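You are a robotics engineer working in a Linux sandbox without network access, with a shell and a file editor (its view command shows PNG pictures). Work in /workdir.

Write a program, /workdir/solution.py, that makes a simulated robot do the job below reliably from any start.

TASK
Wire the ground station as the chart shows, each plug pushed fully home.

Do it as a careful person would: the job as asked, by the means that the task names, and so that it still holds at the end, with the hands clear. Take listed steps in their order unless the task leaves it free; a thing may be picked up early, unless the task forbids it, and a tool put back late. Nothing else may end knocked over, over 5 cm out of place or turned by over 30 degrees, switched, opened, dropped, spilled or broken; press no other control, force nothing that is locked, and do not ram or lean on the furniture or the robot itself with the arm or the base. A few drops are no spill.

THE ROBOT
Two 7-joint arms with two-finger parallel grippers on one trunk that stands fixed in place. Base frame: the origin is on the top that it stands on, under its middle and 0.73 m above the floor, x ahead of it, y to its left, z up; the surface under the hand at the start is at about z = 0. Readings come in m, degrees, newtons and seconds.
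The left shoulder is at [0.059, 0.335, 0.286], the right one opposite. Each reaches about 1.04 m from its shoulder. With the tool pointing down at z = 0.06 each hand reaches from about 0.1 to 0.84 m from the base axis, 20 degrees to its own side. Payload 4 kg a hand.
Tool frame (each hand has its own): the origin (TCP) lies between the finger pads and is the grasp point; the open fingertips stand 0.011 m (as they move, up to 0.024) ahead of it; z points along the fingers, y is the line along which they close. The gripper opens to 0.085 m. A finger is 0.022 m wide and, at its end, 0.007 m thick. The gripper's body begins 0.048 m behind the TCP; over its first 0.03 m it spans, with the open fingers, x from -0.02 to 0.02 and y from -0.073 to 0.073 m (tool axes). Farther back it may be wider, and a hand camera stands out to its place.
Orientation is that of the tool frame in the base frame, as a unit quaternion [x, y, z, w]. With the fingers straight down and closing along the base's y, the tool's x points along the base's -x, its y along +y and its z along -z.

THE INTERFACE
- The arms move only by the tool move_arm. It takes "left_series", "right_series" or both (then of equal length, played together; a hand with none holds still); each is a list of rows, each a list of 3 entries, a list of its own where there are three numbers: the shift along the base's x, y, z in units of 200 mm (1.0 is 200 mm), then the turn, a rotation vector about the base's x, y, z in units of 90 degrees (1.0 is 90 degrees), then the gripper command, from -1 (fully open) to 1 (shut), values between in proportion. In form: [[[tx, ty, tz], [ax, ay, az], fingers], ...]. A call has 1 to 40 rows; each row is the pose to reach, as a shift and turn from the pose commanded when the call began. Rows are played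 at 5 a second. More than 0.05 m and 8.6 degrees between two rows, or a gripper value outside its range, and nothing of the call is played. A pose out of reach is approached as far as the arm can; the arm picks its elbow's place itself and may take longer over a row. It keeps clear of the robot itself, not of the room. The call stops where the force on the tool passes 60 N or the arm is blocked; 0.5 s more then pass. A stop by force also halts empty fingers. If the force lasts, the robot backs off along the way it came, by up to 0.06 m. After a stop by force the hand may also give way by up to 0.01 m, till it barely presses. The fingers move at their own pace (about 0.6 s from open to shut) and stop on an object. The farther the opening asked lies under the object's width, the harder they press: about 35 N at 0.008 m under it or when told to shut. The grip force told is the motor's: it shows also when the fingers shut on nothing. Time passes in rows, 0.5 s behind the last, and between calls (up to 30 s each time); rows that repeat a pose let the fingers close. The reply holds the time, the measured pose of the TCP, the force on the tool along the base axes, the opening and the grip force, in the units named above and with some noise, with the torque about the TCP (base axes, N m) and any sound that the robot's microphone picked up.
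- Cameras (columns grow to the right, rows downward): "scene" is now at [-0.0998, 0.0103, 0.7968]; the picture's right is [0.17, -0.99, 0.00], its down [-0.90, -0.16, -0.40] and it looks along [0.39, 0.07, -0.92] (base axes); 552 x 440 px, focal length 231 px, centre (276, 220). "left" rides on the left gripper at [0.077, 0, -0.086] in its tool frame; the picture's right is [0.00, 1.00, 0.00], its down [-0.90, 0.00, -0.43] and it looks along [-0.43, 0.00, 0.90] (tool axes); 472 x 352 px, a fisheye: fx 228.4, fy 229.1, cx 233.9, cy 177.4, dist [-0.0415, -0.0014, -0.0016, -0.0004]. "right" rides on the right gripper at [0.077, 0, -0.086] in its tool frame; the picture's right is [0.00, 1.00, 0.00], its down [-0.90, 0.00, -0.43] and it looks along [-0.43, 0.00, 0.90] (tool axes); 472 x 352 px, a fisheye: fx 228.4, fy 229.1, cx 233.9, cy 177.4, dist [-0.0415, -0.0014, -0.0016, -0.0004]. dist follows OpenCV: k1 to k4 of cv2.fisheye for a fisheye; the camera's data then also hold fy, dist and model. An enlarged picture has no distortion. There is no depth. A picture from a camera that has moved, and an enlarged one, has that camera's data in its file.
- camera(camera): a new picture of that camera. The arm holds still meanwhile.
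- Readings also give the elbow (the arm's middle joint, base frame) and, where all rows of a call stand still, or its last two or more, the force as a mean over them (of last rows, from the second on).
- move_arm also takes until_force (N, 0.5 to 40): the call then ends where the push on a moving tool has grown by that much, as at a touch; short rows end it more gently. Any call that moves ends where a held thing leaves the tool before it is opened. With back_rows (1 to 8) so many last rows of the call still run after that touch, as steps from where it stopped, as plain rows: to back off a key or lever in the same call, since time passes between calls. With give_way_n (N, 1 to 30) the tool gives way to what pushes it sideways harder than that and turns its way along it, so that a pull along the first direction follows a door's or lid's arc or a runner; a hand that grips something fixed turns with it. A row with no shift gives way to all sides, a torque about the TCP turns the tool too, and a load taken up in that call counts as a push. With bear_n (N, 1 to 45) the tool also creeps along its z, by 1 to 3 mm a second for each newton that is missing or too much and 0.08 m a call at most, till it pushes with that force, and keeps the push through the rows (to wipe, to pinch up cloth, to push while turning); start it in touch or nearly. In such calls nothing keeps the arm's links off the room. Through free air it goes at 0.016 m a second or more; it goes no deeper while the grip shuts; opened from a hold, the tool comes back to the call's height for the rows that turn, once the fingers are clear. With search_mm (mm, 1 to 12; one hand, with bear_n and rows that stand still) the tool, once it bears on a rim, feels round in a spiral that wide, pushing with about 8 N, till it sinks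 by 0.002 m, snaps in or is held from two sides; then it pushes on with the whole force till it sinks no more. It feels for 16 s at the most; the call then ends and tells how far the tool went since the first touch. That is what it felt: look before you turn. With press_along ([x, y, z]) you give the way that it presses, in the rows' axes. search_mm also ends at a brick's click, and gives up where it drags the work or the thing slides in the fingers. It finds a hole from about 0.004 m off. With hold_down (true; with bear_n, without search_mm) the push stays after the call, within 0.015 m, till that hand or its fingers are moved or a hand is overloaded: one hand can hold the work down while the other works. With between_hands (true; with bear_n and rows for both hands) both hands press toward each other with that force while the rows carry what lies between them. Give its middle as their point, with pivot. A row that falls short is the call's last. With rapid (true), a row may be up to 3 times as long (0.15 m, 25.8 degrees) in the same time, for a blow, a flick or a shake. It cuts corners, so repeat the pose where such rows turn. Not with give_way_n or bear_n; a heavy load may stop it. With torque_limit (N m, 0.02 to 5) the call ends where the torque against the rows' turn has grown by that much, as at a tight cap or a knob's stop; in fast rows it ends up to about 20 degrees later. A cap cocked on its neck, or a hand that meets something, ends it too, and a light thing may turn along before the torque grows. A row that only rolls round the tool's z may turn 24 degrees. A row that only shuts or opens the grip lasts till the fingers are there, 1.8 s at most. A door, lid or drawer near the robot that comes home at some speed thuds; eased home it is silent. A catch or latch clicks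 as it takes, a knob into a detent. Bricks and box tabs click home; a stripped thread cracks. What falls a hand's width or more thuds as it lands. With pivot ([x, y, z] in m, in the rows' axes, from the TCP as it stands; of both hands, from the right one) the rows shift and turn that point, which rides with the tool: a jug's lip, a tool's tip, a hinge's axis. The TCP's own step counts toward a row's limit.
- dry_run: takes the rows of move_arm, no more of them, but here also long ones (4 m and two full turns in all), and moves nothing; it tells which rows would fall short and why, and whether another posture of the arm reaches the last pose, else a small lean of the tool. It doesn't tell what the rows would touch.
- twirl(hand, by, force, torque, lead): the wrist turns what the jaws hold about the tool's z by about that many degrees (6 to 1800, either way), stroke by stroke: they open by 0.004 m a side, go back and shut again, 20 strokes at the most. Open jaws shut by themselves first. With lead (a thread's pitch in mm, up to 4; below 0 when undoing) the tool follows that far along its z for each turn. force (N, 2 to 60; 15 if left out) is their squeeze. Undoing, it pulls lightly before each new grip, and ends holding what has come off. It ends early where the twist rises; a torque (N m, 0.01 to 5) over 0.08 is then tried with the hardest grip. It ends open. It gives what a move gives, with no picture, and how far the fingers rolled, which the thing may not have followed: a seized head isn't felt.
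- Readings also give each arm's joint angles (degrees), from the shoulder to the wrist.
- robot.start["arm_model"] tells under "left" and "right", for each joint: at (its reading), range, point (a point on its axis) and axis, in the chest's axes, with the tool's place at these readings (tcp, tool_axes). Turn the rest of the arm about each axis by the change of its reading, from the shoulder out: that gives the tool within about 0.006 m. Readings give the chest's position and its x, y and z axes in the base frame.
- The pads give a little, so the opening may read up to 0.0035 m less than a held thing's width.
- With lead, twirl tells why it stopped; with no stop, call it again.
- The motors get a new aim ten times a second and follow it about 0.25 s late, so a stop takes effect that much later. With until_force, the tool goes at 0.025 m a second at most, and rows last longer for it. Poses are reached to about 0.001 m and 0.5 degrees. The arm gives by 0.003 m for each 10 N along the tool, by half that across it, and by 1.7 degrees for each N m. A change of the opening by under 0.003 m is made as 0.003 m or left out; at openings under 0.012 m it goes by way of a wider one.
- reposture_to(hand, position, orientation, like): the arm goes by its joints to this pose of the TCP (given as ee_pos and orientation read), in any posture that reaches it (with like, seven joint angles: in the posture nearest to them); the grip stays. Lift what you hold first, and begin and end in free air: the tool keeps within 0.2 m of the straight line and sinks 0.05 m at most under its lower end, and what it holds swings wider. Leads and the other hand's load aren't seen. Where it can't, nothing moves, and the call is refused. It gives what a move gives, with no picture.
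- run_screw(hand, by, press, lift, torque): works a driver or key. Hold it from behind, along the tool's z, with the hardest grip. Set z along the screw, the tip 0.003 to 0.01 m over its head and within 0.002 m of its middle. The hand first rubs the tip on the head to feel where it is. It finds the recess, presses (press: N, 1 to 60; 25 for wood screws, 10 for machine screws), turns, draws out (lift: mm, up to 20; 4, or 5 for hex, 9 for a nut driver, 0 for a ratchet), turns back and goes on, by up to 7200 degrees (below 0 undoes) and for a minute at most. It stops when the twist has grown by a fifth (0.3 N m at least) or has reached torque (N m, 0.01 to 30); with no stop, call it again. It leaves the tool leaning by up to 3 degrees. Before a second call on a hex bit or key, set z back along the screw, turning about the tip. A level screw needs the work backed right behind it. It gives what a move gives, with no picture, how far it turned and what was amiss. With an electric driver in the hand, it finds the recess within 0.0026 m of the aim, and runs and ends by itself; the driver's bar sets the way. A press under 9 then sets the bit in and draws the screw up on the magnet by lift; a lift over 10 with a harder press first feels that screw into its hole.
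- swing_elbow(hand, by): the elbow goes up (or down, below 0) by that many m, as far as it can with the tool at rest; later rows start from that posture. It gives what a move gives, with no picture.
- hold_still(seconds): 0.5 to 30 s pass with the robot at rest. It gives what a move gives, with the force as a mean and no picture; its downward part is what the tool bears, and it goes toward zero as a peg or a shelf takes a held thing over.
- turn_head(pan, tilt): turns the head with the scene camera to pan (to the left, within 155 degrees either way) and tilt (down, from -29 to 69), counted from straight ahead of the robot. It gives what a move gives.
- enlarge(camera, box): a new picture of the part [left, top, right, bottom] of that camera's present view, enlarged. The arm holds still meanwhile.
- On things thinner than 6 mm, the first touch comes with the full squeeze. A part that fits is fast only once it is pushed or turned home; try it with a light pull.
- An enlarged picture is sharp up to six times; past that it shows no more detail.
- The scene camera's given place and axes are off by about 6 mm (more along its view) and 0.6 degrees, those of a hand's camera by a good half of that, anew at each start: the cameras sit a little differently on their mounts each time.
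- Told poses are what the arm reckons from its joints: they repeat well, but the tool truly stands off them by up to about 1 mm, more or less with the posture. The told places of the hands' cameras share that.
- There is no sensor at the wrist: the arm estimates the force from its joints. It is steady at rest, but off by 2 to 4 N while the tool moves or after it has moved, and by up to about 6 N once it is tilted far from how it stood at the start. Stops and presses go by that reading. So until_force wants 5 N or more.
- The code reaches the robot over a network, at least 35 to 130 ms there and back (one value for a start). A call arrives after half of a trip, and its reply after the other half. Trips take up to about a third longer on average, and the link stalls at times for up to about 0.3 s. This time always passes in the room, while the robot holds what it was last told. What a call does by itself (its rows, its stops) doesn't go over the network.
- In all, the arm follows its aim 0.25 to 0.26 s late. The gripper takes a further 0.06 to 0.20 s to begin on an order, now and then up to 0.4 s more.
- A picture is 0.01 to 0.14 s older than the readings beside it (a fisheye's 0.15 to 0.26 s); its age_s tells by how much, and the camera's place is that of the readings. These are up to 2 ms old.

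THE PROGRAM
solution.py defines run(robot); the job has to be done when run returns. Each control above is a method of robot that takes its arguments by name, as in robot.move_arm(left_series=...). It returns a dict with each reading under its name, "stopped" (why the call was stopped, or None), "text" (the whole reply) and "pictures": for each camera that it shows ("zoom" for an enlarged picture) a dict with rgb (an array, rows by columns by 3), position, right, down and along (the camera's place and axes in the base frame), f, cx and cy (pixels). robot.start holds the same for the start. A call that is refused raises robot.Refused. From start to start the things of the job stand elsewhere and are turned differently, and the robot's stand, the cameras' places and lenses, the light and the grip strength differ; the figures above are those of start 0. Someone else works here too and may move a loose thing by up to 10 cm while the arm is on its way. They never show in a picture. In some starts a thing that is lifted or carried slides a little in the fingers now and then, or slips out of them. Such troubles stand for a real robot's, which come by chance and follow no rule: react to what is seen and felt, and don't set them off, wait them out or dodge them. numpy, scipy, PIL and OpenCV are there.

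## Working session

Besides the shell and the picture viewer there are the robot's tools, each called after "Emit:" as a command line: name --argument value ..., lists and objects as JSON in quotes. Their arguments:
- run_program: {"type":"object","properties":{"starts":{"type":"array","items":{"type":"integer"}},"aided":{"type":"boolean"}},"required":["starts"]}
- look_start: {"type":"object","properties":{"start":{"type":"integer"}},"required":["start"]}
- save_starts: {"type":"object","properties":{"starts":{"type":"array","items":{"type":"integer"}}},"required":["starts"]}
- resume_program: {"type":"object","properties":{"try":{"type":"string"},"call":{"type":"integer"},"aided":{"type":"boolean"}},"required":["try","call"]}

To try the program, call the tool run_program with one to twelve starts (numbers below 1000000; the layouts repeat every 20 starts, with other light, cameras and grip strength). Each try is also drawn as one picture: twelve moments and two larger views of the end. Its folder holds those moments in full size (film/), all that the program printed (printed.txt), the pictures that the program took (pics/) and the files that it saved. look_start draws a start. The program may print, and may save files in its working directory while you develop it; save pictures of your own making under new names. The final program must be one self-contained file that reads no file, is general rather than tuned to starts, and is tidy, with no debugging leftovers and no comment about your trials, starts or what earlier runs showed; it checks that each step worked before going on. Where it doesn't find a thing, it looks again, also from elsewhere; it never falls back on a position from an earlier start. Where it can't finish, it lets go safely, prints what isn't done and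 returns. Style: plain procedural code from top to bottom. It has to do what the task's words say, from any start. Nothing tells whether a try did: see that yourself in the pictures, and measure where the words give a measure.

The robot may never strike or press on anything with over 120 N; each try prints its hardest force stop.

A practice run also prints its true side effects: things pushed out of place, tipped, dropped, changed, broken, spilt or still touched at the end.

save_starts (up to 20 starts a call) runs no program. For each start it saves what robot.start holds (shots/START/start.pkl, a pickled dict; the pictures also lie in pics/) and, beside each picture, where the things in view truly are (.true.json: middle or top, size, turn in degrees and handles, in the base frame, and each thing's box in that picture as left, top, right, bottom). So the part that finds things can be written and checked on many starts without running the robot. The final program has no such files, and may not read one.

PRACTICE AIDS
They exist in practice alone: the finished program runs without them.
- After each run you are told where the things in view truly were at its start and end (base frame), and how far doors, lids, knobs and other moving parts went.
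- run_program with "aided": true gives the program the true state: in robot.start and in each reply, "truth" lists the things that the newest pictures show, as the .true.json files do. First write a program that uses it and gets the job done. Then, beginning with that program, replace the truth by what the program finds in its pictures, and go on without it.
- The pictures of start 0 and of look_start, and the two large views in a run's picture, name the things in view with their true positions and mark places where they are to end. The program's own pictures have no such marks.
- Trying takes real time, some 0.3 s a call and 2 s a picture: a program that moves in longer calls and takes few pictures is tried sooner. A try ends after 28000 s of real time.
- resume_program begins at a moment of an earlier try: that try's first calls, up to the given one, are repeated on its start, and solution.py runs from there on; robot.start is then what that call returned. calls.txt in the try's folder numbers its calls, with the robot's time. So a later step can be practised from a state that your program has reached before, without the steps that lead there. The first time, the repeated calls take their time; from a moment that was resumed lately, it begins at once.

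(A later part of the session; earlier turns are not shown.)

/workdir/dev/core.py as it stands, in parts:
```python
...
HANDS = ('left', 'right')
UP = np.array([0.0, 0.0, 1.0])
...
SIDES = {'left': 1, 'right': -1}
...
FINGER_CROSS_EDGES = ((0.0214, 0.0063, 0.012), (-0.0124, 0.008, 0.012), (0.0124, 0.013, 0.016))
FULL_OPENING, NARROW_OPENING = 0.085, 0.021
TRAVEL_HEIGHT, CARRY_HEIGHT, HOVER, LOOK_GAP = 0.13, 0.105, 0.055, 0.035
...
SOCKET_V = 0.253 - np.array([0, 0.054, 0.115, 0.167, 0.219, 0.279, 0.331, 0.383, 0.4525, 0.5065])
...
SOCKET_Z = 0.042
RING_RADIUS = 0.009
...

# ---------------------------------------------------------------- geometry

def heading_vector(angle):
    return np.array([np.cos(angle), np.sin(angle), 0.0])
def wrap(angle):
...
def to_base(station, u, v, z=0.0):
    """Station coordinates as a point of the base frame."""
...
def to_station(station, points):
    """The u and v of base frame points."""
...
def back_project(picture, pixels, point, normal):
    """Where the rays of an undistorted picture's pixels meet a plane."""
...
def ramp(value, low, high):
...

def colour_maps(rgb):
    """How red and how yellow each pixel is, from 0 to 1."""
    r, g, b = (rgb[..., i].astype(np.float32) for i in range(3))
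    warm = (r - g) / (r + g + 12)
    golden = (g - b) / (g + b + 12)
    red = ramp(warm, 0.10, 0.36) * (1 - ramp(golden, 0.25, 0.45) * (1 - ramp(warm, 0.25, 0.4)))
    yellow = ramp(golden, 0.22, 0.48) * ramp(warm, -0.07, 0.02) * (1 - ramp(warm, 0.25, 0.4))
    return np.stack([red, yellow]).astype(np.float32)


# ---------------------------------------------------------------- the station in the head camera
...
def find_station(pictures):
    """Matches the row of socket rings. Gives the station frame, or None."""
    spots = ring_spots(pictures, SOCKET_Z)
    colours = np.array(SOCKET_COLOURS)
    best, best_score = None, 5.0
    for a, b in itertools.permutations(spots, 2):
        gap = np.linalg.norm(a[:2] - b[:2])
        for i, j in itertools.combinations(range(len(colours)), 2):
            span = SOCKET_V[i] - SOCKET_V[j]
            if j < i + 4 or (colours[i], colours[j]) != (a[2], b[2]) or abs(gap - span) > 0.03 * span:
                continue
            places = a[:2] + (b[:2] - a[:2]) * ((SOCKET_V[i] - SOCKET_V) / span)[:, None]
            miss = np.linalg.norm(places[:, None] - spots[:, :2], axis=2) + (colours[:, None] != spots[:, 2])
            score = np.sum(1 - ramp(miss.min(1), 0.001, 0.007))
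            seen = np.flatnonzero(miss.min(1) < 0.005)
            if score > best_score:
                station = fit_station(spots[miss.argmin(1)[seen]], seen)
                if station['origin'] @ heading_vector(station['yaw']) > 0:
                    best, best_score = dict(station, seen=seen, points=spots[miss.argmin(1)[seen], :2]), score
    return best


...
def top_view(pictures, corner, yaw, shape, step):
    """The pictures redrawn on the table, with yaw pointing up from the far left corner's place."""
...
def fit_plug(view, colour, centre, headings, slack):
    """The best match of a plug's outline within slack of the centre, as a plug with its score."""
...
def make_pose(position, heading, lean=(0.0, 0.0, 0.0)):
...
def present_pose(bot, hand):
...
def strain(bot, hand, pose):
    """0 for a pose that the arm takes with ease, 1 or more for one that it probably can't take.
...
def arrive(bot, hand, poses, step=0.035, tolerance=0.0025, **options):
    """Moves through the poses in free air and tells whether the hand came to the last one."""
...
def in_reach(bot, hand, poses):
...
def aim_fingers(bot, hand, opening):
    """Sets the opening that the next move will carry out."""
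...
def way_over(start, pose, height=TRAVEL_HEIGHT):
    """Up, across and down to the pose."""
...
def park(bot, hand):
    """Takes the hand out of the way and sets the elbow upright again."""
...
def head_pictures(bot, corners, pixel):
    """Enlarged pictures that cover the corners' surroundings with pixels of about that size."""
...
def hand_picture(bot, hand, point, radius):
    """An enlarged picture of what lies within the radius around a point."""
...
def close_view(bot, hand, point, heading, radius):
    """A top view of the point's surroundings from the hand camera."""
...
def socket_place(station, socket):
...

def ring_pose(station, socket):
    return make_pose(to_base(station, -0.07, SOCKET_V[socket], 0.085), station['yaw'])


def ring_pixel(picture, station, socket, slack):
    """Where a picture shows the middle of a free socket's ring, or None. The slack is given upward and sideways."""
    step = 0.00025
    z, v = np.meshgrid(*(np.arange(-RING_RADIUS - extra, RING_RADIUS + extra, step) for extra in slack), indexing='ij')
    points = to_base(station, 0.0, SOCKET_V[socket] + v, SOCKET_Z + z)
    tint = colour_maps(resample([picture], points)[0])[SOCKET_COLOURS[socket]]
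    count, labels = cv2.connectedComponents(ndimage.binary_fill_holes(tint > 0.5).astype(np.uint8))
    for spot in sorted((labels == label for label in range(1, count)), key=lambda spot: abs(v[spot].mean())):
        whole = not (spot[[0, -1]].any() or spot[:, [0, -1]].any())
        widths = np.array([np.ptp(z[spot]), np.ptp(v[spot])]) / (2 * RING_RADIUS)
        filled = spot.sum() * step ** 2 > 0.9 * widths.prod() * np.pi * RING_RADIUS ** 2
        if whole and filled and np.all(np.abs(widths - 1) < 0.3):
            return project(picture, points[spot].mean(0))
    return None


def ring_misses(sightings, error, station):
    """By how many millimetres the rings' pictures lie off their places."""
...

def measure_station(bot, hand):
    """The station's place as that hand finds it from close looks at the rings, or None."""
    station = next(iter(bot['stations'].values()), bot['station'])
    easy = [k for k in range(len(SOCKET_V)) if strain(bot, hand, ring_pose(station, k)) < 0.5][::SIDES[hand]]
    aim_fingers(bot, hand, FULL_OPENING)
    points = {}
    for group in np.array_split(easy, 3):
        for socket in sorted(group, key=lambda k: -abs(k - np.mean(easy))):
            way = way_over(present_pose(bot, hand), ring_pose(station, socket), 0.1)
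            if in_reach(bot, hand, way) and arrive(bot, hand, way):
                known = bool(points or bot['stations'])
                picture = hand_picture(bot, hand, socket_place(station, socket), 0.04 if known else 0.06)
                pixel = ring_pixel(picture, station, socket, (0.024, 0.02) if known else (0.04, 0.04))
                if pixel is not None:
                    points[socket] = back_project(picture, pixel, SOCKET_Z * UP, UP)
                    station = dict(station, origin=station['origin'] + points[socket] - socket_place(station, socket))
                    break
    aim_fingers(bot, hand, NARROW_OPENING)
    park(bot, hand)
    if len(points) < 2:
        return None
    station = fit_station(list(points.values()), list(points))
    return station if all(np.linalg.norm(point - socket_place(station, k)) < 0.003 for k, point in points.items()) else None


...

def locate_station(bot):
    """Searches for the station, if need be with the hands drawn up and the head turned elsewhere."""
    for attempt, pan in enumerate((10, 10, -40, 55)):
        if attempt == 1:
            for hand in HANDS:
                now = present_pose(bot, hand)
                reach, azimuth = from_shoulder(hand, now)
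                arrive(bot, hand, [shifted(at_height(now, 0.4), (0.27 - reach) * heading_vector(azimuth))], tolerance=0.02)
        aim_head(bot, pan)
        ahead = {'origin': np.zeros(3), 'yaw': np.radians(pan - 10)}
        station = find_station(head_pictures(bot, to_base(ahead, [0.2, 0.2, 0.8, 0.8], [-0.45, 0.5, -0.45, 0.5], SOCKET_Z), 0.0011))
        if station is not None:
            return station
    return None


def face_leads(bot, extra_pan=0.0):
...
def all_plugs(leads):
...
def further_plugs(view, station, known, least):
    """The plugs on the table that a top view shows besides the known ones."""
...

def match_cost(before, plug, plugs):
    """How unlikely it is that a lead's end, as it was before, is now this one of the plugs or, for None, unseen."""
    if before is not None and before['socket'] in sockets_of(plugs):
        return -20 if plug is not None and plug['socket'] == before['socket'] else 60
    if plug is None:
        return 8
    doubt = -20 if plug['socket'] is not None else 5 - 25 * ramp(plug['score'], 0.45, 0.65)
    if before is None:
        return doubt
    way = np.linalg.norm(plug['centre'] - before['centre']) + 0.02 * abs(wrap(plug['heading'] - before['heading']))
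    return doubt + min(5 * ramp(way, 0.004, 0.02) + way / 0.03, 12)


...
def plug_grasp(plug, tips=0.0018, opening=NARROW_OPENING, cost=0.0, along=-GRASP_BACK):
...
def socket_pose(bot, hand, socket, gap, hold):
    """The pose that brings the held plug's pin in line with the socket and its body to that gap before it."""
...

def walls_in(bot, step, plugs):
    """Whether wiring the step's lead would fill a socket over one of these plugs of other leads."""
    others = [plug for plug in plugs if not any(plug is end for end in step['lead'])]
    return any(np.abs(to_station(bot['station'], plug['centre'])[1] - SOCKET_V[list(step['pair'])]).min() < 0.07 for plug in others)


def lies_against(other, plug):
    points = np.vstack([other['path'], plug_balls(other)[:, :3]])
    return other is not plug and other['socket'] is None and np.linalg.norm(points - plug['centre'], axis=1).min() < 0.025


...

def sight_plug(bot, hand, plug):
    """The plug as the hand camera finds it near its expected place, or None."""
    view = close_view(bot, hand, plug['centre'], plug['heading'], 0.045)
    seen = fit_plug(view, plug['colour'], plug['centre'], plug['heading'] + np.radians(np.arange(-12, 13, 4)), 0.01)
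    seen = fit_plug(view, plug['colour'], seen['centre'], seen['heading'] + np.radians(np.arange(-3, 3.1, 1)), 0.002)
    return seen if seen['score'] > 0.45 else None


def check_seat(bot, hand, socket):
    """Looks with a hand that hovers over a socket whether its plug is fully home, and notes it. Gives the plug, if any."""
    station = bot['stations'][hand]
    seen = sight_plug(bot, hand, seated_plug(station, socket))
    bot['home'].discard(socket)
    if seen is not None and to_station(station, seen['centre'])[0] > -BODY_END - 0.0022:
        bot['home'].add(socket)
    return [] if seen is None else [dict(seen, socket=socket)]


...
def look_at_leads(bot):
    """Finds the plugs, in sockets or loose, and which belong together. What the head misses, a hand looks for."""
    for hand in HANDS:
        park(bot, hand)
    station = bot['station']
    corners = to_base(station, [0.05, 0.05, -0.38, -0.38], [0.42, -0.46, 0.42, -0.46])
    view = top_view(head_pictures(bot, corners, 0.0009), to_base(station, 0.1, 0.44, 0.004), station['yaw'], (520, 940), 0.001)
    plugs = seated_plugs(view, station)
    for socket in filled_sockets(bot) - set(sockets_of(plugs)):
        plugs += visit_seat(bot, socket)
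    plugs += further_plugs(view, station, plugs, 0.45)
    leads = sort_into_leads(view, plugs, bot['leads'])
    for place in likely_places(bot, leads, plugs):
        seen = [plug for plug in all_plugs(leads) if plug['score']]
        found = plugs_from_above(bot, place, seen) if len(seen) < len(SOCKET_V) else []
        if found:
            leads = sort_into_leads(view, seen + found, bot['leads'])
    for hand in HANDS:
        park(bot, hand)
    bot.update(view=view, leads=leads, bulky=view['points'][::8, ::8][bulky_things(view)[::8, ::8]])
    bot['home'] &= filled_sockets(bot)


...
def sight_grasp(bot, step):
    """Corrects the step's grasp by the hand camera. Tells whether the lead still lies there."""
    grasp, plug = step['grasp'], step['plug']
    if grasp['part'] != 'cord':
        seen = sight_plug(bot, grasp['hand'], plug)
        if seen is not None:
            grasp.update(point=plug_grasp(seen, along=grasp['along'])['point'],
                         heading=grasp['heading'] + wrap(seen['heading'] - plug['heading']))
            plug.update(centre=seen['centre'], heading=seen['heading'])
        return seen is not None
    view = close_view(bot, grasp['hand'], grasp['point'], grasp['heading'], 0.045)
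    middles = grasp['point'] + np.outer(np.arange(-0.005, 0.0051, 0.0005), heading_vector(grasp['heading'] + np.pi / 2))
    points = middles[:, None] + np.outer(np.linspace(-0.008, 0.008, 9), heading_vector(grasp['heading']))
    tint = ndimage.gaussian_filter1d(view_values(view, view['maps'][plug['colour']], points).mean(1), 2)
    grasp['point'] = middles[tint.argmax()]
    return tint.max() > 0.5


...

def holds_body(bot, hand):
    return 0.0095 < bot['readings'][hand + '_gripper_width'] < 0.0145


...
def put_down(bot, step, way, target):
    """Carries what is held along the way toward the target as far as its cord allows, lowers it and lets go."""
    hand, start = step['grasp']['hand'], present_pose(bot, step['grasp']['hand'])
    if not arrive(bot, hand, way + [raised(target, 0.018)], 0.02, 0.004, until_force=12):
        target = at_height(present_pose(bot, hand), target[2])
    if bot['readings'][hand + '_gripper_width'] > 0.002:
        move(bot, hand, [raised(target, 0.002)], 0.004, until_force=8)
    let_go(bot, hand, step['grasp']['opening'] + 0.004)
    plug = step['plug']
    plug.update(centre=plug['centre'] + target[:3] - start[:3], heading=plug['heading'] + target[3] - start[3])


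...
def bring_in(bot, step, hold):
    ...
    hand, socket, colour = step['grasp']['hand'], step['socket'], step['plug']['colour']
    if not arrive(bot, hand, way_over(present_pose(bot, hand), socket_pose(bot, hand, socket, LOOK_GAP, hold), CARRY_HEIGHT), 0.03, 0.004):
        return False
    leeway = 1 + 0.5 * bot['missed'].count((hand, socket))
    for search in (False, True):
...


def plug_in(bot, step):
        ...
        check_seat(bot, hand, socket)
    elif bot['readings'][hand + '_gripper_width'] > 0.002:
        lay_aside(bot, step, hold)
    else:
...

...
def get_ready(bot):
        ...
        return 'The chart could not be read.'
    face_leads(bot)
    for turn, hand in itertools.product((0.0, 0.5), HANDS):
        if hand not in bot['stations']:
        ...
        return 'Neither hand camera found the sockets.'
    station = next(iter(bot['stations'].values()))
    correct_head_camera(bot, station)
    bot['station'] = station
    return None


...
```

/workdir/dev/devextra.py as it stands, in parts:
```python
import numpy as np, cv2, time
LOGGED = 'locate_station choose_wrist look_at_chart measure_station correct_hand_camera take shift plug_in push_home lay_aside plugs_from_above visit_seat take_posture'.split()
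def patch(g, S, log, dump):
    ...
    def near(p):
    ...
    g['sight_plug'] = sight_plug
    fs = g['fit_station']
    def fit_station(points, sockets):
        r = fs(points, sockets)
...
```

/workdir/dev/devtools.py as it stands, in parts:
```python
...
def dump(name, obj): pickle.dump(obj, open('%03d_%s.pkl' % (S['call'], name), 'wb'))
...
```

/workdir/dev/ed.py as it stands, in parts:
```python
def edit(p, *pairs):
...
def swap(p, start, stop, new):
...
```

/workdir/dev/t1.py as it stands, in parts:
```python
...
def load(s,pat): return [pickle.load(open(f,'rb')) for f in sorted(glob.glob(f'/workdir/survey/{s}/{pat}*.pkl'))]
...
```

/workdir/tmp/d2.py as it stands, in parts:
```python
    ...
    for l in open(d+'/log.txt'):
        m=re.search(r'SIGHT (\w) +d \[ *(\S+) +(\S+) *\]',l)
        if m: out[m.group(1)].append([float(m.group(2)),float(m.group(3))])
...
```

View /workdir/tmp/a.png

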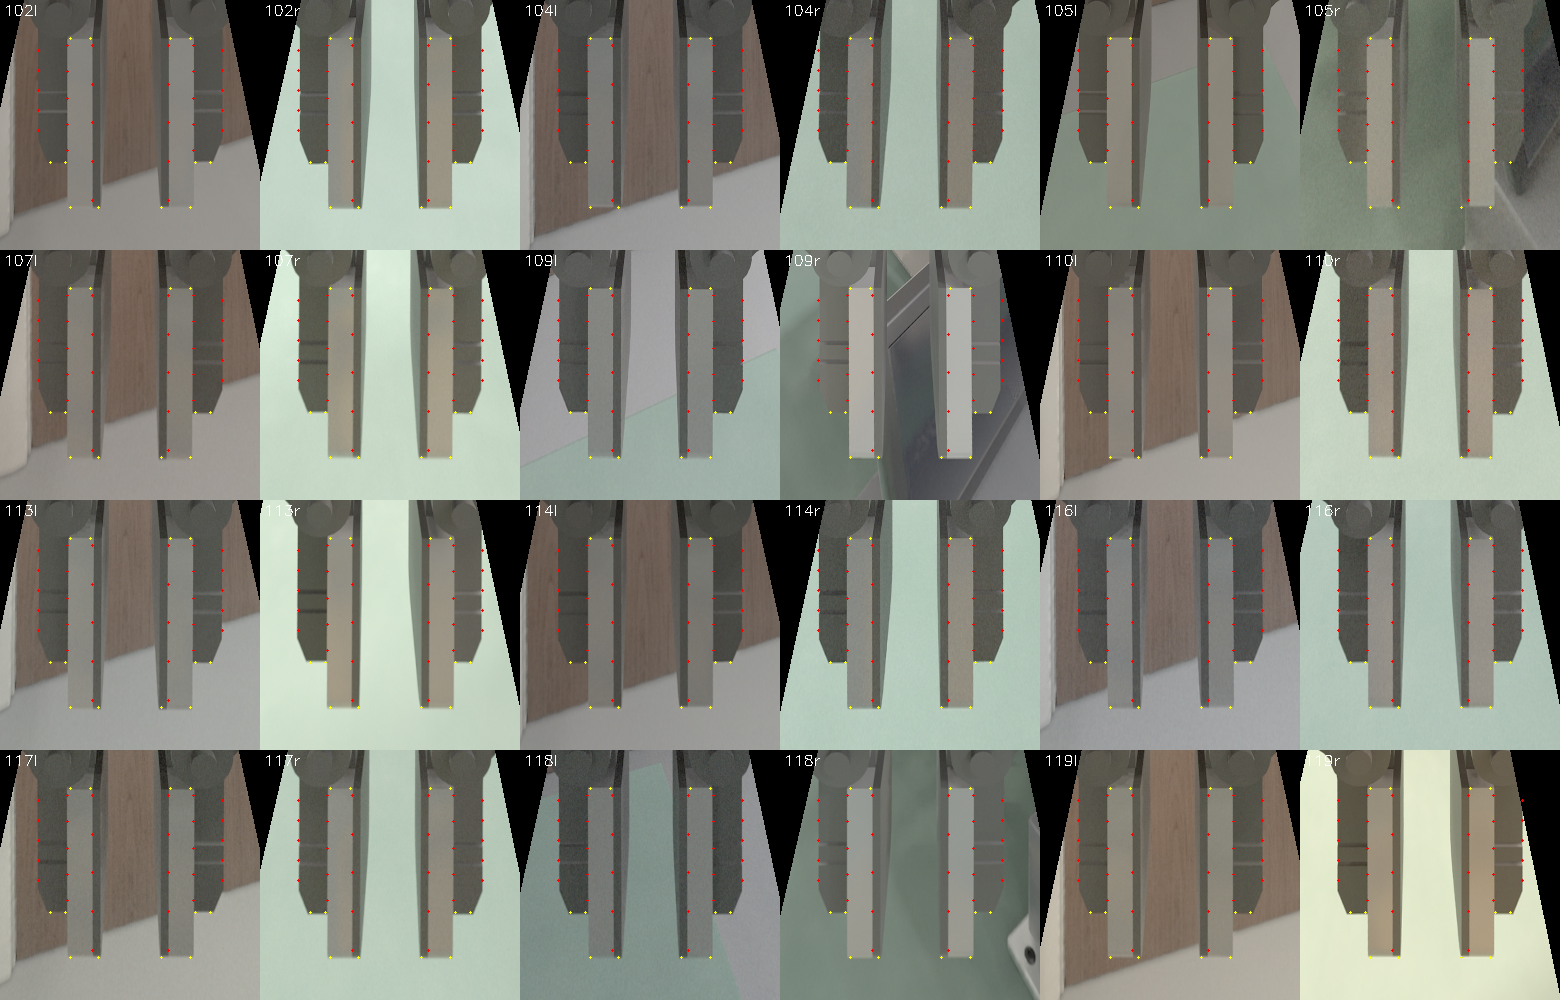

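```bash
cd /workdir && cat > tmp/d4.py <<'EOF'
import sys, pickle, glob, re; sys.path.insert(0,'/workdir/dev')
from core import *
np.set_printoptions(precision=1, suppress=True)
for d in sorted(glob.glob('runs/%s_*'%sys.argv[1])):
    S=pickle.load(open(sorted(glob.glob(d+'/*look.pkl'))[0],'rb'))['stations']
    lines=open(d+'/log.txt').read().split('\n'); out={h:[] for h in HANDS}
    pos=lambda l: np.array(eval(re.search(r'(\[[-0-9., e]+\]) F',l).group(1)))
    for i,l in enumerate(lines):
        m=re.search(r'push_home \[(\w+) (\d) (\w+)',l)
        if m and m.group(3)=='False':
            h,k=m.group(1),int(m.group(2)); j=i+1
            while ' > ' in lines[j]: j+=1
            v=lambda l:(to_station(S[h],pos(l))[1]-SOCKET_V[k])*1000
            snap=any('snap' in x for x in lines[i:j])
            out[h].append('%d:%.1f>%.1f%s%s'%(k,v(lines[i-1]) if ' > ' in lines[i-1] else 0,v(lines[j-1]),'' if snap else 'X','+'*(j-i-2)))
    print(d[-3:],' | '.join(h[0]+' '+' '.join(out[h]) for h in HANDS))
EOF
python tmp/d4.py 017
```

```text
102 l 5:-0.1>0.8 4:0.3>0.8 0:0.4>0.8 1:0.3>0.9 3:0.3>1.1 | r 9:0.4>-0.6 8:0.3>-0.7 6:0.4>-0.1 2:-0.0>0.1X+ 7:-0.2>-0.2
104 l 5:0.5>-1.9 4:0.2>-1.7 1:-0.1>-1.5 0:0.0>-1.5 3:0.4>-1.7 | r 9:-0.1>2.0 8:0.1>1.8+ 2:-0.5>2.8 6:0.2>2.5 7:0.0>2.6
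105 l 3:0.2>-0.4 8:-1.0>-1.1 | r 7:0.6>0.6
107 l 0:-0.5>-0.8 5:-0.7>-0.9 0:-0.3>-0.9 4:-0.0>-0.8 7:0.4>-0.9 3:-0.1>-0.7 2:-0.5>-1.0 6:0.0>0.0X+ | r 6:-0.2>1.1 9:-0.2>0.6 5:-0.1>1.4X 6:0.2>0.9 8:-0.6>0.7 1:-0.2>0.9
109 l 0:-0.3>1.9 6:-0.5>1.7 8:-0.2>1.3 4:0.5>1.8 5:-0.4>1.9 1:0.1>1.9 2:0.5>1.9 3:-0.8>1.9 | r 9:0.4>-0.2 7:0.2>0.4
110 l 0:-0.2>0.1 5:-0.0>0.1 4:0.3>0.1 3:0.3>0.3 1:0.4>0.1 | r 6:-0.6>-2.1 9:-0.1>-2.5 8:-0.2>-2.5 7:0.2>-1.9 2:-0.4>-1.1X
113 l 3:0.1>1.2 5:-0.2>1.4 4:0.2>1.4 0:0.9>1.3 1:0.2>1.3 | r 7:-1.0>-0.6 9:0.3>-1.1 8:-0.8>-1.2 6:-0.4>-0.4 2:-1.1>0.9
114 l 3:0.9>0.7 4:0.1>0.8 0:0.2>0.7 5:0.4>0.7 | r 7:-0.8>0.2 8:-0.4>-0.4 6:0.1>0.4 9:0.3>-0.1 2:-0.3>0.3 1:0.4>0.3
116 l 5:0.3>-0.3 4:0.0>-0.5 0:0.7>-0.2 1:-0.1>-0.6 3:0.3>-0.4 7:-0.2>-0.5 | r 9:-0.3>-0.5 8:-0.0>-0.4 6:0.3>0.4 2:0.3>0.2
117 l 3:0.4>0.9 0:0.3>0.9 4:0.7>1.0 1:0.8>1.1 5:0.1>0.8 | r 7:0.2>-1.0 6:-0.1>-0.8 8:-0.3>-1.3 2:0.5>-0.9 9:-0.3>-1.3
118 l 3:0.2>1.1 4:0.4>1.0 8:-0.5>0.6 0:0.0>1.0 6:-0.0>1.1 2:-0.3>0.8 1:-0.3>0.8 5:-0.2>1.1 | r 7:-0.5>1.5 9:-0.2>1.4
119 l 5:-0.0>1.1 4:0.1>1.0 0:0.6>1.1 1:0.4>0.8 7:0.4>1.2 | r 9:-0.7>-1.3 8:0.2>-0.6X 8:0.7>-1.1X++ 8:0.0>-1.6++ 6:0.4>-0.9 2:-0.2>-0.1X 3:-0.7>-0.9
```

```bash
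cd /workdir && python dev/hands.py 017_start119 110 114 357 372 379 385 394 017_start107 125
```

```text
(no output)
```

View /workdir/tmp/a.png

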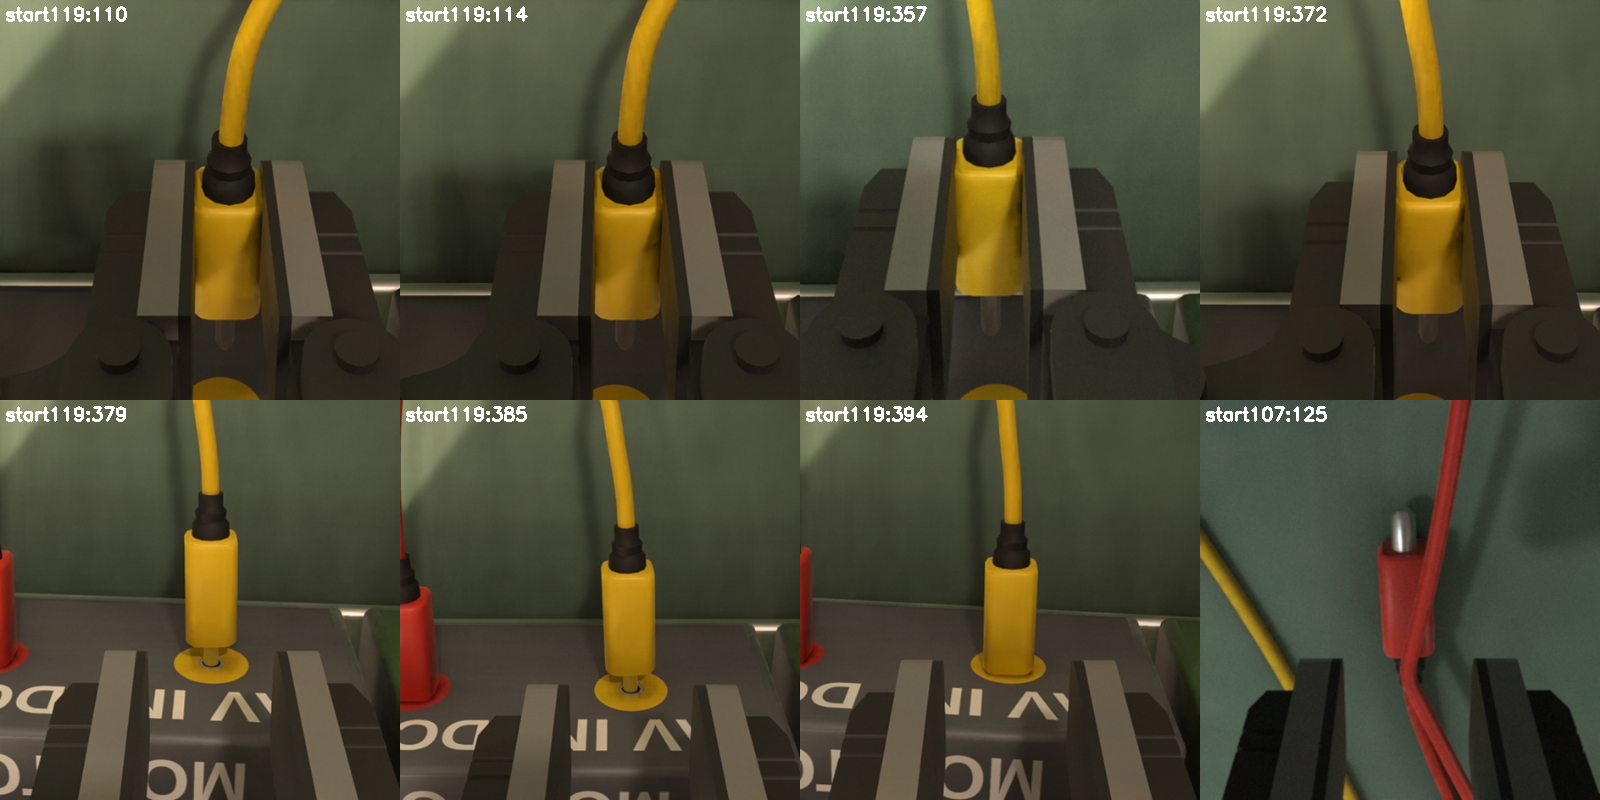

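```bash
cd /workdir && grep -h "'until_force': 12" runs/017_*/log.txt | wc -l; grep -H "'until_force': 12" runs/017_*/log.txt | grep stopped | sed -E 's/ J \[[^]]*\] E \[[^]]*\]//' | cut -c1-230; cat dev/ed.py
cat > tmp/d5.py <<'EOF'
import sys, pickle, glob, re; sys.path.insert(0,'/workdir/dev')
import core
from core import *
old=core.colour_maps
def new(rgb):
    r, g, b = (rgb[..., i].astype(np.float32) for i in range(3))
    glare = 1 + 0.7 * ramp(r, 220, 250)
    warm = (r - g) / (r + g + 12)
    golden = glare * (g - b) / (g + b + 12)
    red = ramp(glare * warm, 0.10, 0.36) * (1 - ramp(golden, 0.25, 0.45) * (1 - ramp(warm, 0.25, 0.4)))
    yellow = ramp(golden, 0.22, 0.48) * ramp(glare * warm + 0.03*(glare-1), -0.07, 0.02) * (1 - ramp(warm, 0.25, 0.4))
    return np.stack([red, yellow]).astype(np.float32)
ims=[]
for f in ['runs/017_start119/234_look.pkl']+[sorted(glob.glob(d+'/*look.pkl'))[0] for d in sorted(glob.glob('runs/017_*'))]:
    d=pickle.load(open(f,'rb')); st=d['station']; out=f[9:21]
    for fn in (old,new):
        core.colour_maps=fn
        view = top_view(d['pictures'], to_base(st, 0.1, 0.44, 0.004), st['yaw'], (520, 940), 0.001)
        P=further_plugs(view,st,[],0.45)
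        out+=' | R'+' '.join('%d'%(100*p['score']) for p in P if p['colour']==0)+' Y'+' '.join('%d'%(100*p['score']) for p in P if p['colour'])
    print(out, 'max %d'%np.percentile(view['rgb'][150:,:,0],99.5))
    m=view['maps']; ims.append(cv2.resize((255*np.stack([0*m[0],m[1],np.maximum(m[0],m[1])],-1)).astype(np.uint8),None,fx=.45,fy=.45,interpolation=cv2.INTER_AREA))
cv2.imwrite('tmp/a.png',np.vstack([np.hstack(ims[i:i+4]) for i in (0,4,8)]))
EOF
python tmp/d5.py
```

```text
52
runs/017_start105/log.txt: 661  961.0   > l 6 {'until_force': 12} [0.4863, 0.3643, 0.0434] F [-0.2, -0.3, -3.1] w 0.0   stopped in row 1 (left hand): the held thing left the tool; the commanded pose is now the measured one 1.0s
runs/017_start116/log.txt:  79  116.1   > l 7 {'until_force': 12} [0.4259, 0.0941, 0.0448] F [-1.3, 3.4, 1.9] w 0.0   stopped in row 2 (left hand): the held thing left the tool; the commanded pose is now the measured one 2.4s
runs/017_start119/log.txt: 191  354.8   > l 7 {'until_force': 12} [0.1734, -0.1373, 0.0427] F [4.4, 2.3, 0.2] w 0.0016   stopped in row 5 (left hand): the force on the tool changed by as much as was asked; the commanded pose now l
runs/017_start119/log.txt: 241  452.3   > l 6 {'until_force': 12} [0.1557, -0.1311, 0.0427] F [5.3, 2.1, -0.3] w 0.0028   stopped in row 5 (left hand): the force on the tool changed by as much as was asked; the commanded pose now 
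def edit(p, *pairs):
    p='/workdir/dev/'+p; s=open(p).read()
    for a,b in pairs:
        assert s.count(a)==1, (p, s.count(a), a)
        s=s.replace(a,b)
    open(p,'w').write(s)
def swap(p, start, stop, new):
    p='/workdir/dev/'+p; s=open(p).read()
    a=s.index(start); b=s.index(stop, a+1) if stop else len(s)
    open(p,'w').write(s[:a]+new+s[b:])
start119/234 | R83 81 76 74 Y77 52 | R83 81 80 80 Y77 74 68 max 255
start102/044 | R81 81 80 72 70 69 Y78 77 76 69 | R81 81 80 74 73 72 Y78 77 76 70 max 234
start104/044 | R83 82 82 81 80 79 Y78 77 77 74 50 | R83 82 82 81 80 79 Y78 77 77 75 50 max 222
start105/051 | R90 83 81 81 78 78 Y80 80 77 75 | R90 83 81 81 78 78 Y80 80 77 75 max 190
start107/044 | R82 80 80 80 80 76 Y79 78 71 65 | R82 80 80 80 80 76 Y79 78 78 71 max 254
start109/054 | R85 81 80 79 79 74 Y74 74 72 70 | R85 81 80 79 79 74 Y74 74 72 70 max 206
start110/045 | R83 81 80 80 77 77 Y77 75 74 69 | R83 81 80 80 78 78 Y78 75 74 74 max 221
start113/044 | R81 81 80 80 79 79 Y77 76 63 60 | R81 81 81 80 79 79 Y77 76 76 76 max 250
start114/044 | R83 83 82 82 81 80 Y81 81 80 77 | R84 83 82 82 81 80 Y81 81 80 77 max 215
start116/044 | R86 82 81 80 80 78 Y80 76 76 75 | R86 82 81 80 80 78 Y80 76 76 76 max 201
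start117/044 | R83 82 82 81 78 78 Y78 76 74 69 52 | R83 82 82 81 78 78 Y79 78 74 69 53 max 220
start118/051 | R84 83 82 78 77 77 Y82 77 74 72 | R84 83 82 78 77 77 Y82 77 74 72 max 150
start119/044 | R83 81 81 80 77 77 Y77 77 74 54 | R83 81 81 81 80 80 Y77 77 75 74 max 255
```

View /workdir/tmp/a.png

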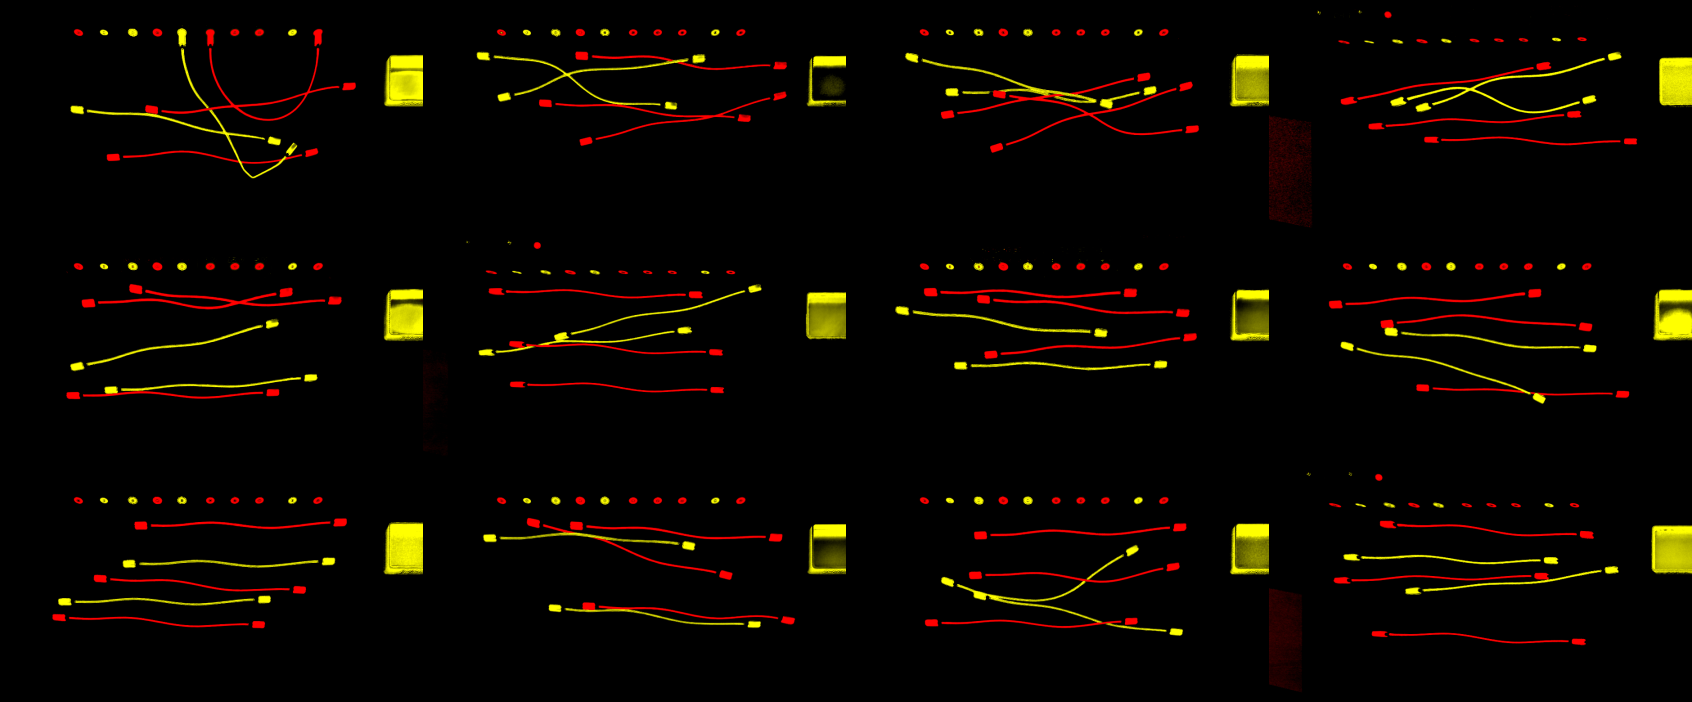

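```bash
cd /workdir && cat > tmp/d6.py <<'EOF'
import sys, pickle, glob, re; sys.path.insert(0,'/workdir/dev')
import core
from core import *
exec(open('tmp/d5.py').read().split('ims=[]')[0].split('from core import *')[1])
res=[]
for d in sorted(glob.glob('runs/017_*'))[int(sys.argv[1])::2]:
    step=None
    for l in open(d+'/log.txt'):
        if ' STEP ' in l: step=l
        m=re.search(r'SIGHT (\w) +d ',l)
        if m:
            n=int(l.split()[0]); H=pickle.load(open(d+'/%03d_hand.pkl'%n,'rb')); col='RY'.index(step.split()[3])
            hd=H['pose'][3]; p=H['point']
            corner = p + 1.35 * 0.045 * (heading_vector(hd) + heading_vector(hd + np.pi / 2))
            row=[int(d[-3:]),n,col]
            for fn in (old,new):
                core.colour_maps=fn
                view=top_view([H['picture']], corner, hd, (300, 300), 0.009*0.045)
                s=[fit_plug(view,col,p,hd+t+np.radians(np.arange(-12,13,4)),0.01)['score'] for t in ((0,np.pi) if fn is new else (0,))]
                row+=s
            res.append(row)
pickle.dump(res,open('tmp/r%s.pkl'%sys.argv[1],'wb'))
EOF
python tmp/d6.py 0 & python tmp/d6.py 1; wait; python - <<'EOF'
import pickle, numpy as np
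np.set_printoptions(precision=2, suppress=True)
R=np.array(pickle.load(open('/workdir/tmp/r0.pkl','rb'))+pickle.load(open('/workdir/tmp/r1.pkl','rb')))
print(len(R)); gain=R[:,4]-R[:,3]
print('most changed'); print(R[np.argsort(gain)[[0,1,2,-4,-3,-2,-1]]])
m=np.abs(R[:,4]-R[:,5]); print('margins',np.percentile(m,[1,5,25,50,75])); print(R[np.argsort(m)[:8]]); print('reversed', R[R[:,5]>R[:,4]])
EOF
```

```text
164
most changed
[[107.   297.     0.     0.88   0.88   0.63]
 [116.   117.     1.     0.88   0.88   0.66]
 [102.   113.     0.     0.89   0.89   0.73]
 [113.   260.     1.     0.72   0.89   0.62]
 [119.   352.     1.     0.73   0.91   0.65]
 [113.   166.     1.     0.69   0.89   0.63]
 [119.   449.     1.     0.66   0.88   0.62]]
margins [0.06 0.14 0.21 0.24 0.25]
[[107.   125.     0.     0.63   0.63   0.57]
 [105.   158.     1.     0.63   0.63   0.57]
 [104.    79.     1.     0.68   0.68   0.75]
 [118.   175.     0.     0.71   0.71   0.62]
 [102.    60.     1.     0.71   0.71   0.8 ]
 [114.    47.     0.     0.69   0.69   0.81]
 [105.   104.     0.     0.38   0.38   0.25]
 [110.    48.     0.     0.72   0.72   0.85]]
reversed [[102.    60.     1.     0.71   0.71   0.8 ]
 [102.   224.     1.     0.66   0.66   0.86]
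 [113.    60.     0.     0.72   0.72   0.87]
 [104.    79.     1.     0.68   0.68   0.75]
 [107.   313.     0.     0.66   0.66   0.83]
 [110.    48.     0.     0.72   0.72   0.85]
 [110.    93.     0.     0.72   0.72   0.86]
 [114.    47.     0.     0.69   0.69   0.81]
 [114.    60.     0.     0.7    0.7    0.87]
 [117.   186.     1.     0.63   0.63   0.8 ]]
```

```bash
cd /workdir/dev && python - <<'EOF'
from ed import *
swap('p1_basic.py', 'def colour_maps', '\n\n# ------', '''def colour_maps(rgb):
    """How red and how yellow each pixel is, from 0 to 1. Colours that are paled by glare count more."""
    r, g, b = (rgb[..., i].astype(np.float32) for i in range(3))
    glare = ramp(r, 220, 250)
    warm = (r - g) / (r + g + 12)
    golden = (1 + 0.7 * glare) * (g - b) / (g + b + 12)
    red = ramp((1 + 0.7 * glare) * warm, 0.10, 0.36) * (1 - ramp(golden, 0.25, 0.45) * (1 - ramp(warm, 0.25, 0.4)))
    yellow = ramp(golden, 0.22, 0.48) * ramp(warm + 0.02 * glare, -0.07, 0.02) * (1 - ramp(warm, 0.25, 0.4))
    return np.stack([red, yellow]).astype(np.float32)
''')
edit('p1_basic.py', ('FULL_OPENING, NARROW', 'FINGERS_IN_CAMERA = np.array([0.0, 0.021, 0.109])\nFULL_OPENING, NARROW'))
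swap('p5_cameras.py', 'def ring_pose', 'def ring_pixel', '''def ring_pose(station, socket, back):
    """A pose that far before a socket. Whatever the distance, the ring lies in one direction from the fingers."""
    return make_pose(to_base(station, -back, SOCKET_V[socket], SOCKET_Z + 0.008 + 0.4 * back), station['yaw'])


''')
edit('p5_cameras.py', ('''or None. The slack is given upward and sideways."""
    step = 0.00025
    z, v = np.meshgrid(*(np.arange(-RING_RADIUS - extra, RING_RADIUS + extra, step) for extra in slack), indexing='ij')
''', '''or None."""
    step = 0.00025
    v, z = np.meshgrid(*[np.arange(-RING_RADIUS - slack, RING_RADIUS + slack, step)] * 2)
'''), ("key=lambda spot: abs(v[spot].mean())", "key=lambda spot: np.hypot(v[spot].mean(), z[spot].mean())"))
swap('p5_cameras.py', 'def measure_station', 'def locate_station', '''def sight_ring(bot, hand, station, socket):
    """Looks at a free socket's ring from afar and from near. Gives the sightings and the station moved to fit them."""
    sightings = []
    for back, slack in ((0.09, 0.04), (0.035, 0.012)):
        way = way_over(present_pose(bot, hand), ring_pose(station, socket, back), 0.09)
        if not (in_reach(bot, hand, way) and arrive(bot, hand, way)):
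            break
        picture = hand_picture(bot, hand, socket_place(station, socket), slack + 0.02)
        pixel = ring_pixel(picture, station, socket, slack)
        if pixel is None:
            break
        sightings.append((picture, socket, pixel))
        station = dict(station, origin=station['origin'] + back_project(picture, pixel, SOCKET_Z * UP, UP) - socket_place(station, socket))
    return sightings, station


def settle_station(sightings, station):
    """Fits the station's place and a turn of the hand camera about the fingers. Gives the camera's error and the station."""
    def parts(x):
        error = np.r_[FINGERS_IN_CAMERA - Rotation.from_rotvec(x[3:]).apply(FINGERS_IN_CAMERA), x[3:]]
        return error, {'origin': station['origin'] + [x[0], x[1], 0.0], 'yaw': station['yaw'] + x[2]}

    return parts(least_squares(lambda x: np.r_[ring_misses(sightings, *parts(x)) / 0.3, x[3:] / 0.012], np.zeros(6), x_scale=0.01).x)


def measure_station(bot, hand):
    """The station's place as that hand finds it from looks at three rings, or None. Sets the hand's camera by them."""
    station = next(iter(bot['stations'].values()), bot['station'])
    easy = [k for k in range(len(SOCKET_V)) if strain(bot, hand, ring_pose(station, k, 0.07)) < 0.5][::SIDES[hand]]
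    aim_fingers(bot, hand, FULL_OPENING)
    sightings = []
    for group in np.array_split(easy, 3):
        for socket in sorted(group, key=lambda k: -abs(k - np.mean(easy))):
            seen, station = sight_ring(bot, hand, station, socket)
            sightings += seen
            if len(seen) > 1:
                break
    aim_fingers(bot, hand, NARROW_OPENING)
    park(bot, hand)
    if len({socket for _, socket, _ in sightings}) < 2:
        return None
    error, station = settle_station(sightings, station)
    bot['errors'][hand] += error
    return station if np.abs(ring_misses(sightings, error, station)).max() < 2.5 else None


def correct_head_camera(bot):
    """Finds the head camera's error from where it shows the rings of the measured station. Tells whether they fit."""
    station, spread = bot['station'], np.array([0.006, 0.006, 0.01] + [0.01] * 3)
    bot['errors']['scene'] = np.zeros(6)
    pictures = head_pictures(bot, to_base(station, 0.0, [-0.29, -0.29, 0.29, 0.29], [0.0, 0.08, 0.0, 0.08]), 0.0007)
    seeming = find_station(pictures) or station
    sightings = [(picture, socket, ring_pixel(picture, seeming, socket, 0.01)) for picture in pictures for socket in range(len(SOCKET_V))]
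    sightings = [sighting for sighting in sightings if sighting[2] is not None]
    error = least_squares(lambda x: np.r_[ring_misses(sightings, x, station) / 0.5, x / spread],
                          np.zeros(6), x_scale=spread, loss='soft_l1', f_scale=2.0).x
    bot['errors']['scene'] = error
    return len(sightings) > 3 and np.median(np.abs(ring_misses(sightings, error, station))) < 1.5


''')
edit('p9_main.py', ('''    face_leads(bot)
    for turn, hand''', '''    for turn, hand'''), ('''    station = next(iter(bot['stations'].values()))
    correct_head_camera(bot, station)
    bot['station'] = station
    return None
''', '''    bot['station'] = next(iter(bot['stations'].values()))
    for extra_pan in (0, 15, -15):
        face_leads(bot, extra_pan)
        if correct_head_camera(bot):
            return None
    return 'The head camera did not find the sockets again.'
'''))
swap('p8_act.py', 'def sight_plug', 'def check_seat', '''def sight_plug(bot, hand, plug):
    """The plug as the hand camera finds it near its expected place, or None. One on the table may clearly point the other way."""
    view = close_view(bot, hand, plug['centre'], plug['heading'], 0.045)
    seen, reverse = (fit_plug(view, plug['colour'], plug['centre'], plug['heading'] + np.radians(np.arange(-12, 13, 4) + turn), 0.01)
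                     for turn in (0, 180))
    if plug['socket'] is None and reverse['score'] > seen['score'] + 0.08:
        seen = reverse
    seen = fit_plug(view, plug['colour'], seen['centre'], seen['heading'] + np.radians(np.arange(-6, 6.1, 1)), 0.005)
    return seen if seen['score'] > 0.45 else None


''')
edit('p8_act.py', ('''        if seen is not None:
            grasp.update(point=plug_grasp(seen, along=grasp['along'])['point'],
                         heading=grasp['heading'] + wrap(seen['heading'] - plug['heading']))
            plug.update(centre=seen['centre'], heading=seen['heading'])
        return seen is not None
''', '''        if seen is None:
            return False
        turn = wrap(seen['heading'] - plug['heading'])
        grasp.update(point=plug_grasp(seen, along=grasp['along'])['point'], heading=grasp['heading'] + turn)
        plug.update(centre=seen['centre'], heading=seen['heading'])
        return abs(turn) < np.pi / 2
'''), ("    plugs += further_plugs(view, station, plugs, 0.45)\n", "    plugs += [pointing_as_before(view, plug, bot['leads']) for plug in further_plugs(view, station, plugs, 0.45)]\n"),
("if bot['readings'][hand + '_gripper_width'] > 0.002:\n        move", "if holds_anything(bot, hand):\n        move"),
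("elif bot['readings'][hand + '_gripper_width'] > 0.002:", "elif holds_anything(bot, hand):"),
("def holds_body(bot, hand):", "def holds_anything(bot, hand):\n    return bot['readings'][hand + '_gripper_width'] > 0.001\n\n\ndef holds_body(bot, hand):"),
('''    if not arrive(bot, hand, way_over(present_pose(bot, hand), socket_pose(bot, hand, socket, LOOK_GAP, hold), CARRY_HEIGHT), 0.03, 0.004):
        return False
''', '''    way = way_over(present_pose(bot, hand), socket_pose(bot, hand, socket, LOOK_GAP, hold), CARRY_HEIGHT)
    if not arrive(bot, hand, way, 0.03, 0.004, until_force=18):
        return False
'''))
edit('p6_survey.py', ('def match_cost', '''def pointing_as_before(view, plug, leads):
    """The plug, turned round if one lay there the other way before and the view hardly speaks against that."""
    for before in all_plugs(leads):
        if (before['score'] and before['colour'] == plug['colour'] and np.linalg.norm(before['centre'] - plug['centre']) < 0.025
                and np.cos(before['heading'] - plug['heading']) < -0.7):
            reverse = fit_plug(view, plug['colour'], plug['centre'], plug['heading'] + np.radians(np.arange(168, 193, 4)), 0.006)
            return reverse if reverse['score'] > plug['score'] - 0.1 else plug
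    return plug


def match_cost'''))
swap('p7_plan.py', 'def walls_in', 'def lies_against', '''def walls_in(bot, step, plugs):
    """Whether wiring the step's lead would close in one of these plugs of other leads."""
    left, right = SOCKET_V[list(step['pair'])]
    others = [plug for plug in plugs if not any(plug is end for end in step['lead'])]
    return any(right - 0.07 < to_station(bot['station'], plug['centre'])[1] < left + 0.07 for plug in others)


''')
edit('devextra.py', ("""    fs = g['fit_station']
""", """    ss = g['settle_station']
    def settle_station(sightings, station):
        e, st = ss(sightings, station)
        log('settle', [int(s[1]) for s in sightings], np.degrees(e[3:]).round(2), g['ring_misses'](sightings, e, st).round(1))
        return e, st
    g['settle_station'] = settle_station
    fs = g['fit_station']
"""), ("'locate_station ", "'locate_station correct_head_camera "))
EOF
cd /workdir && python dev/build.py dev && cat > tmp/d7.py <<'EOF'
import sys, pickle, glob; sys.path.insert(0,'/workdir/dev')
from core import *
for run,a,b in (('107',107,122),):
    A,B=(pickle.load(open(f'runs/017_start{run}/{n}_look.pkl','rb')) for n in (a,b)); st=B['station']
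    view = top_view(B['pictures'], to_base(st, 0.1, 0.44, 0.004), st['yaw'], (520, 940), 0.001)
    for p in further_plugs(view, st, [], 0.45):
        r=fit_plug(view, p['colour'], p['centre'], p['heading'] + np.radians(np.arange(168, 193, 4)), 0.006)
        print((to_station(st,p['centre'])*1000).round(), round(p['score'],2), round(r['score'],2))
EOF
python tmp/d7.py; grep -A1 " 108 .*STEP" runs/017_start107/log.txt | head -1
```

```text
[-253. -165.] 0.82 0.67
[-259.  276.] 0.81 0.67
[-247.  191.] 0.8 0.68
[-195.  267.] 0.79 0.64
[-221. -248.] 0.78 0.63
[ -99. -163.] 0.63 0.5
[-125.  124.] 0.61 0.59
 108  171.2 STEP R (-30,103,66;0.78) left tips 7.4 open 21 lean 25 run body-6 to [-142.  118.] cost 1.47 2.4s
```

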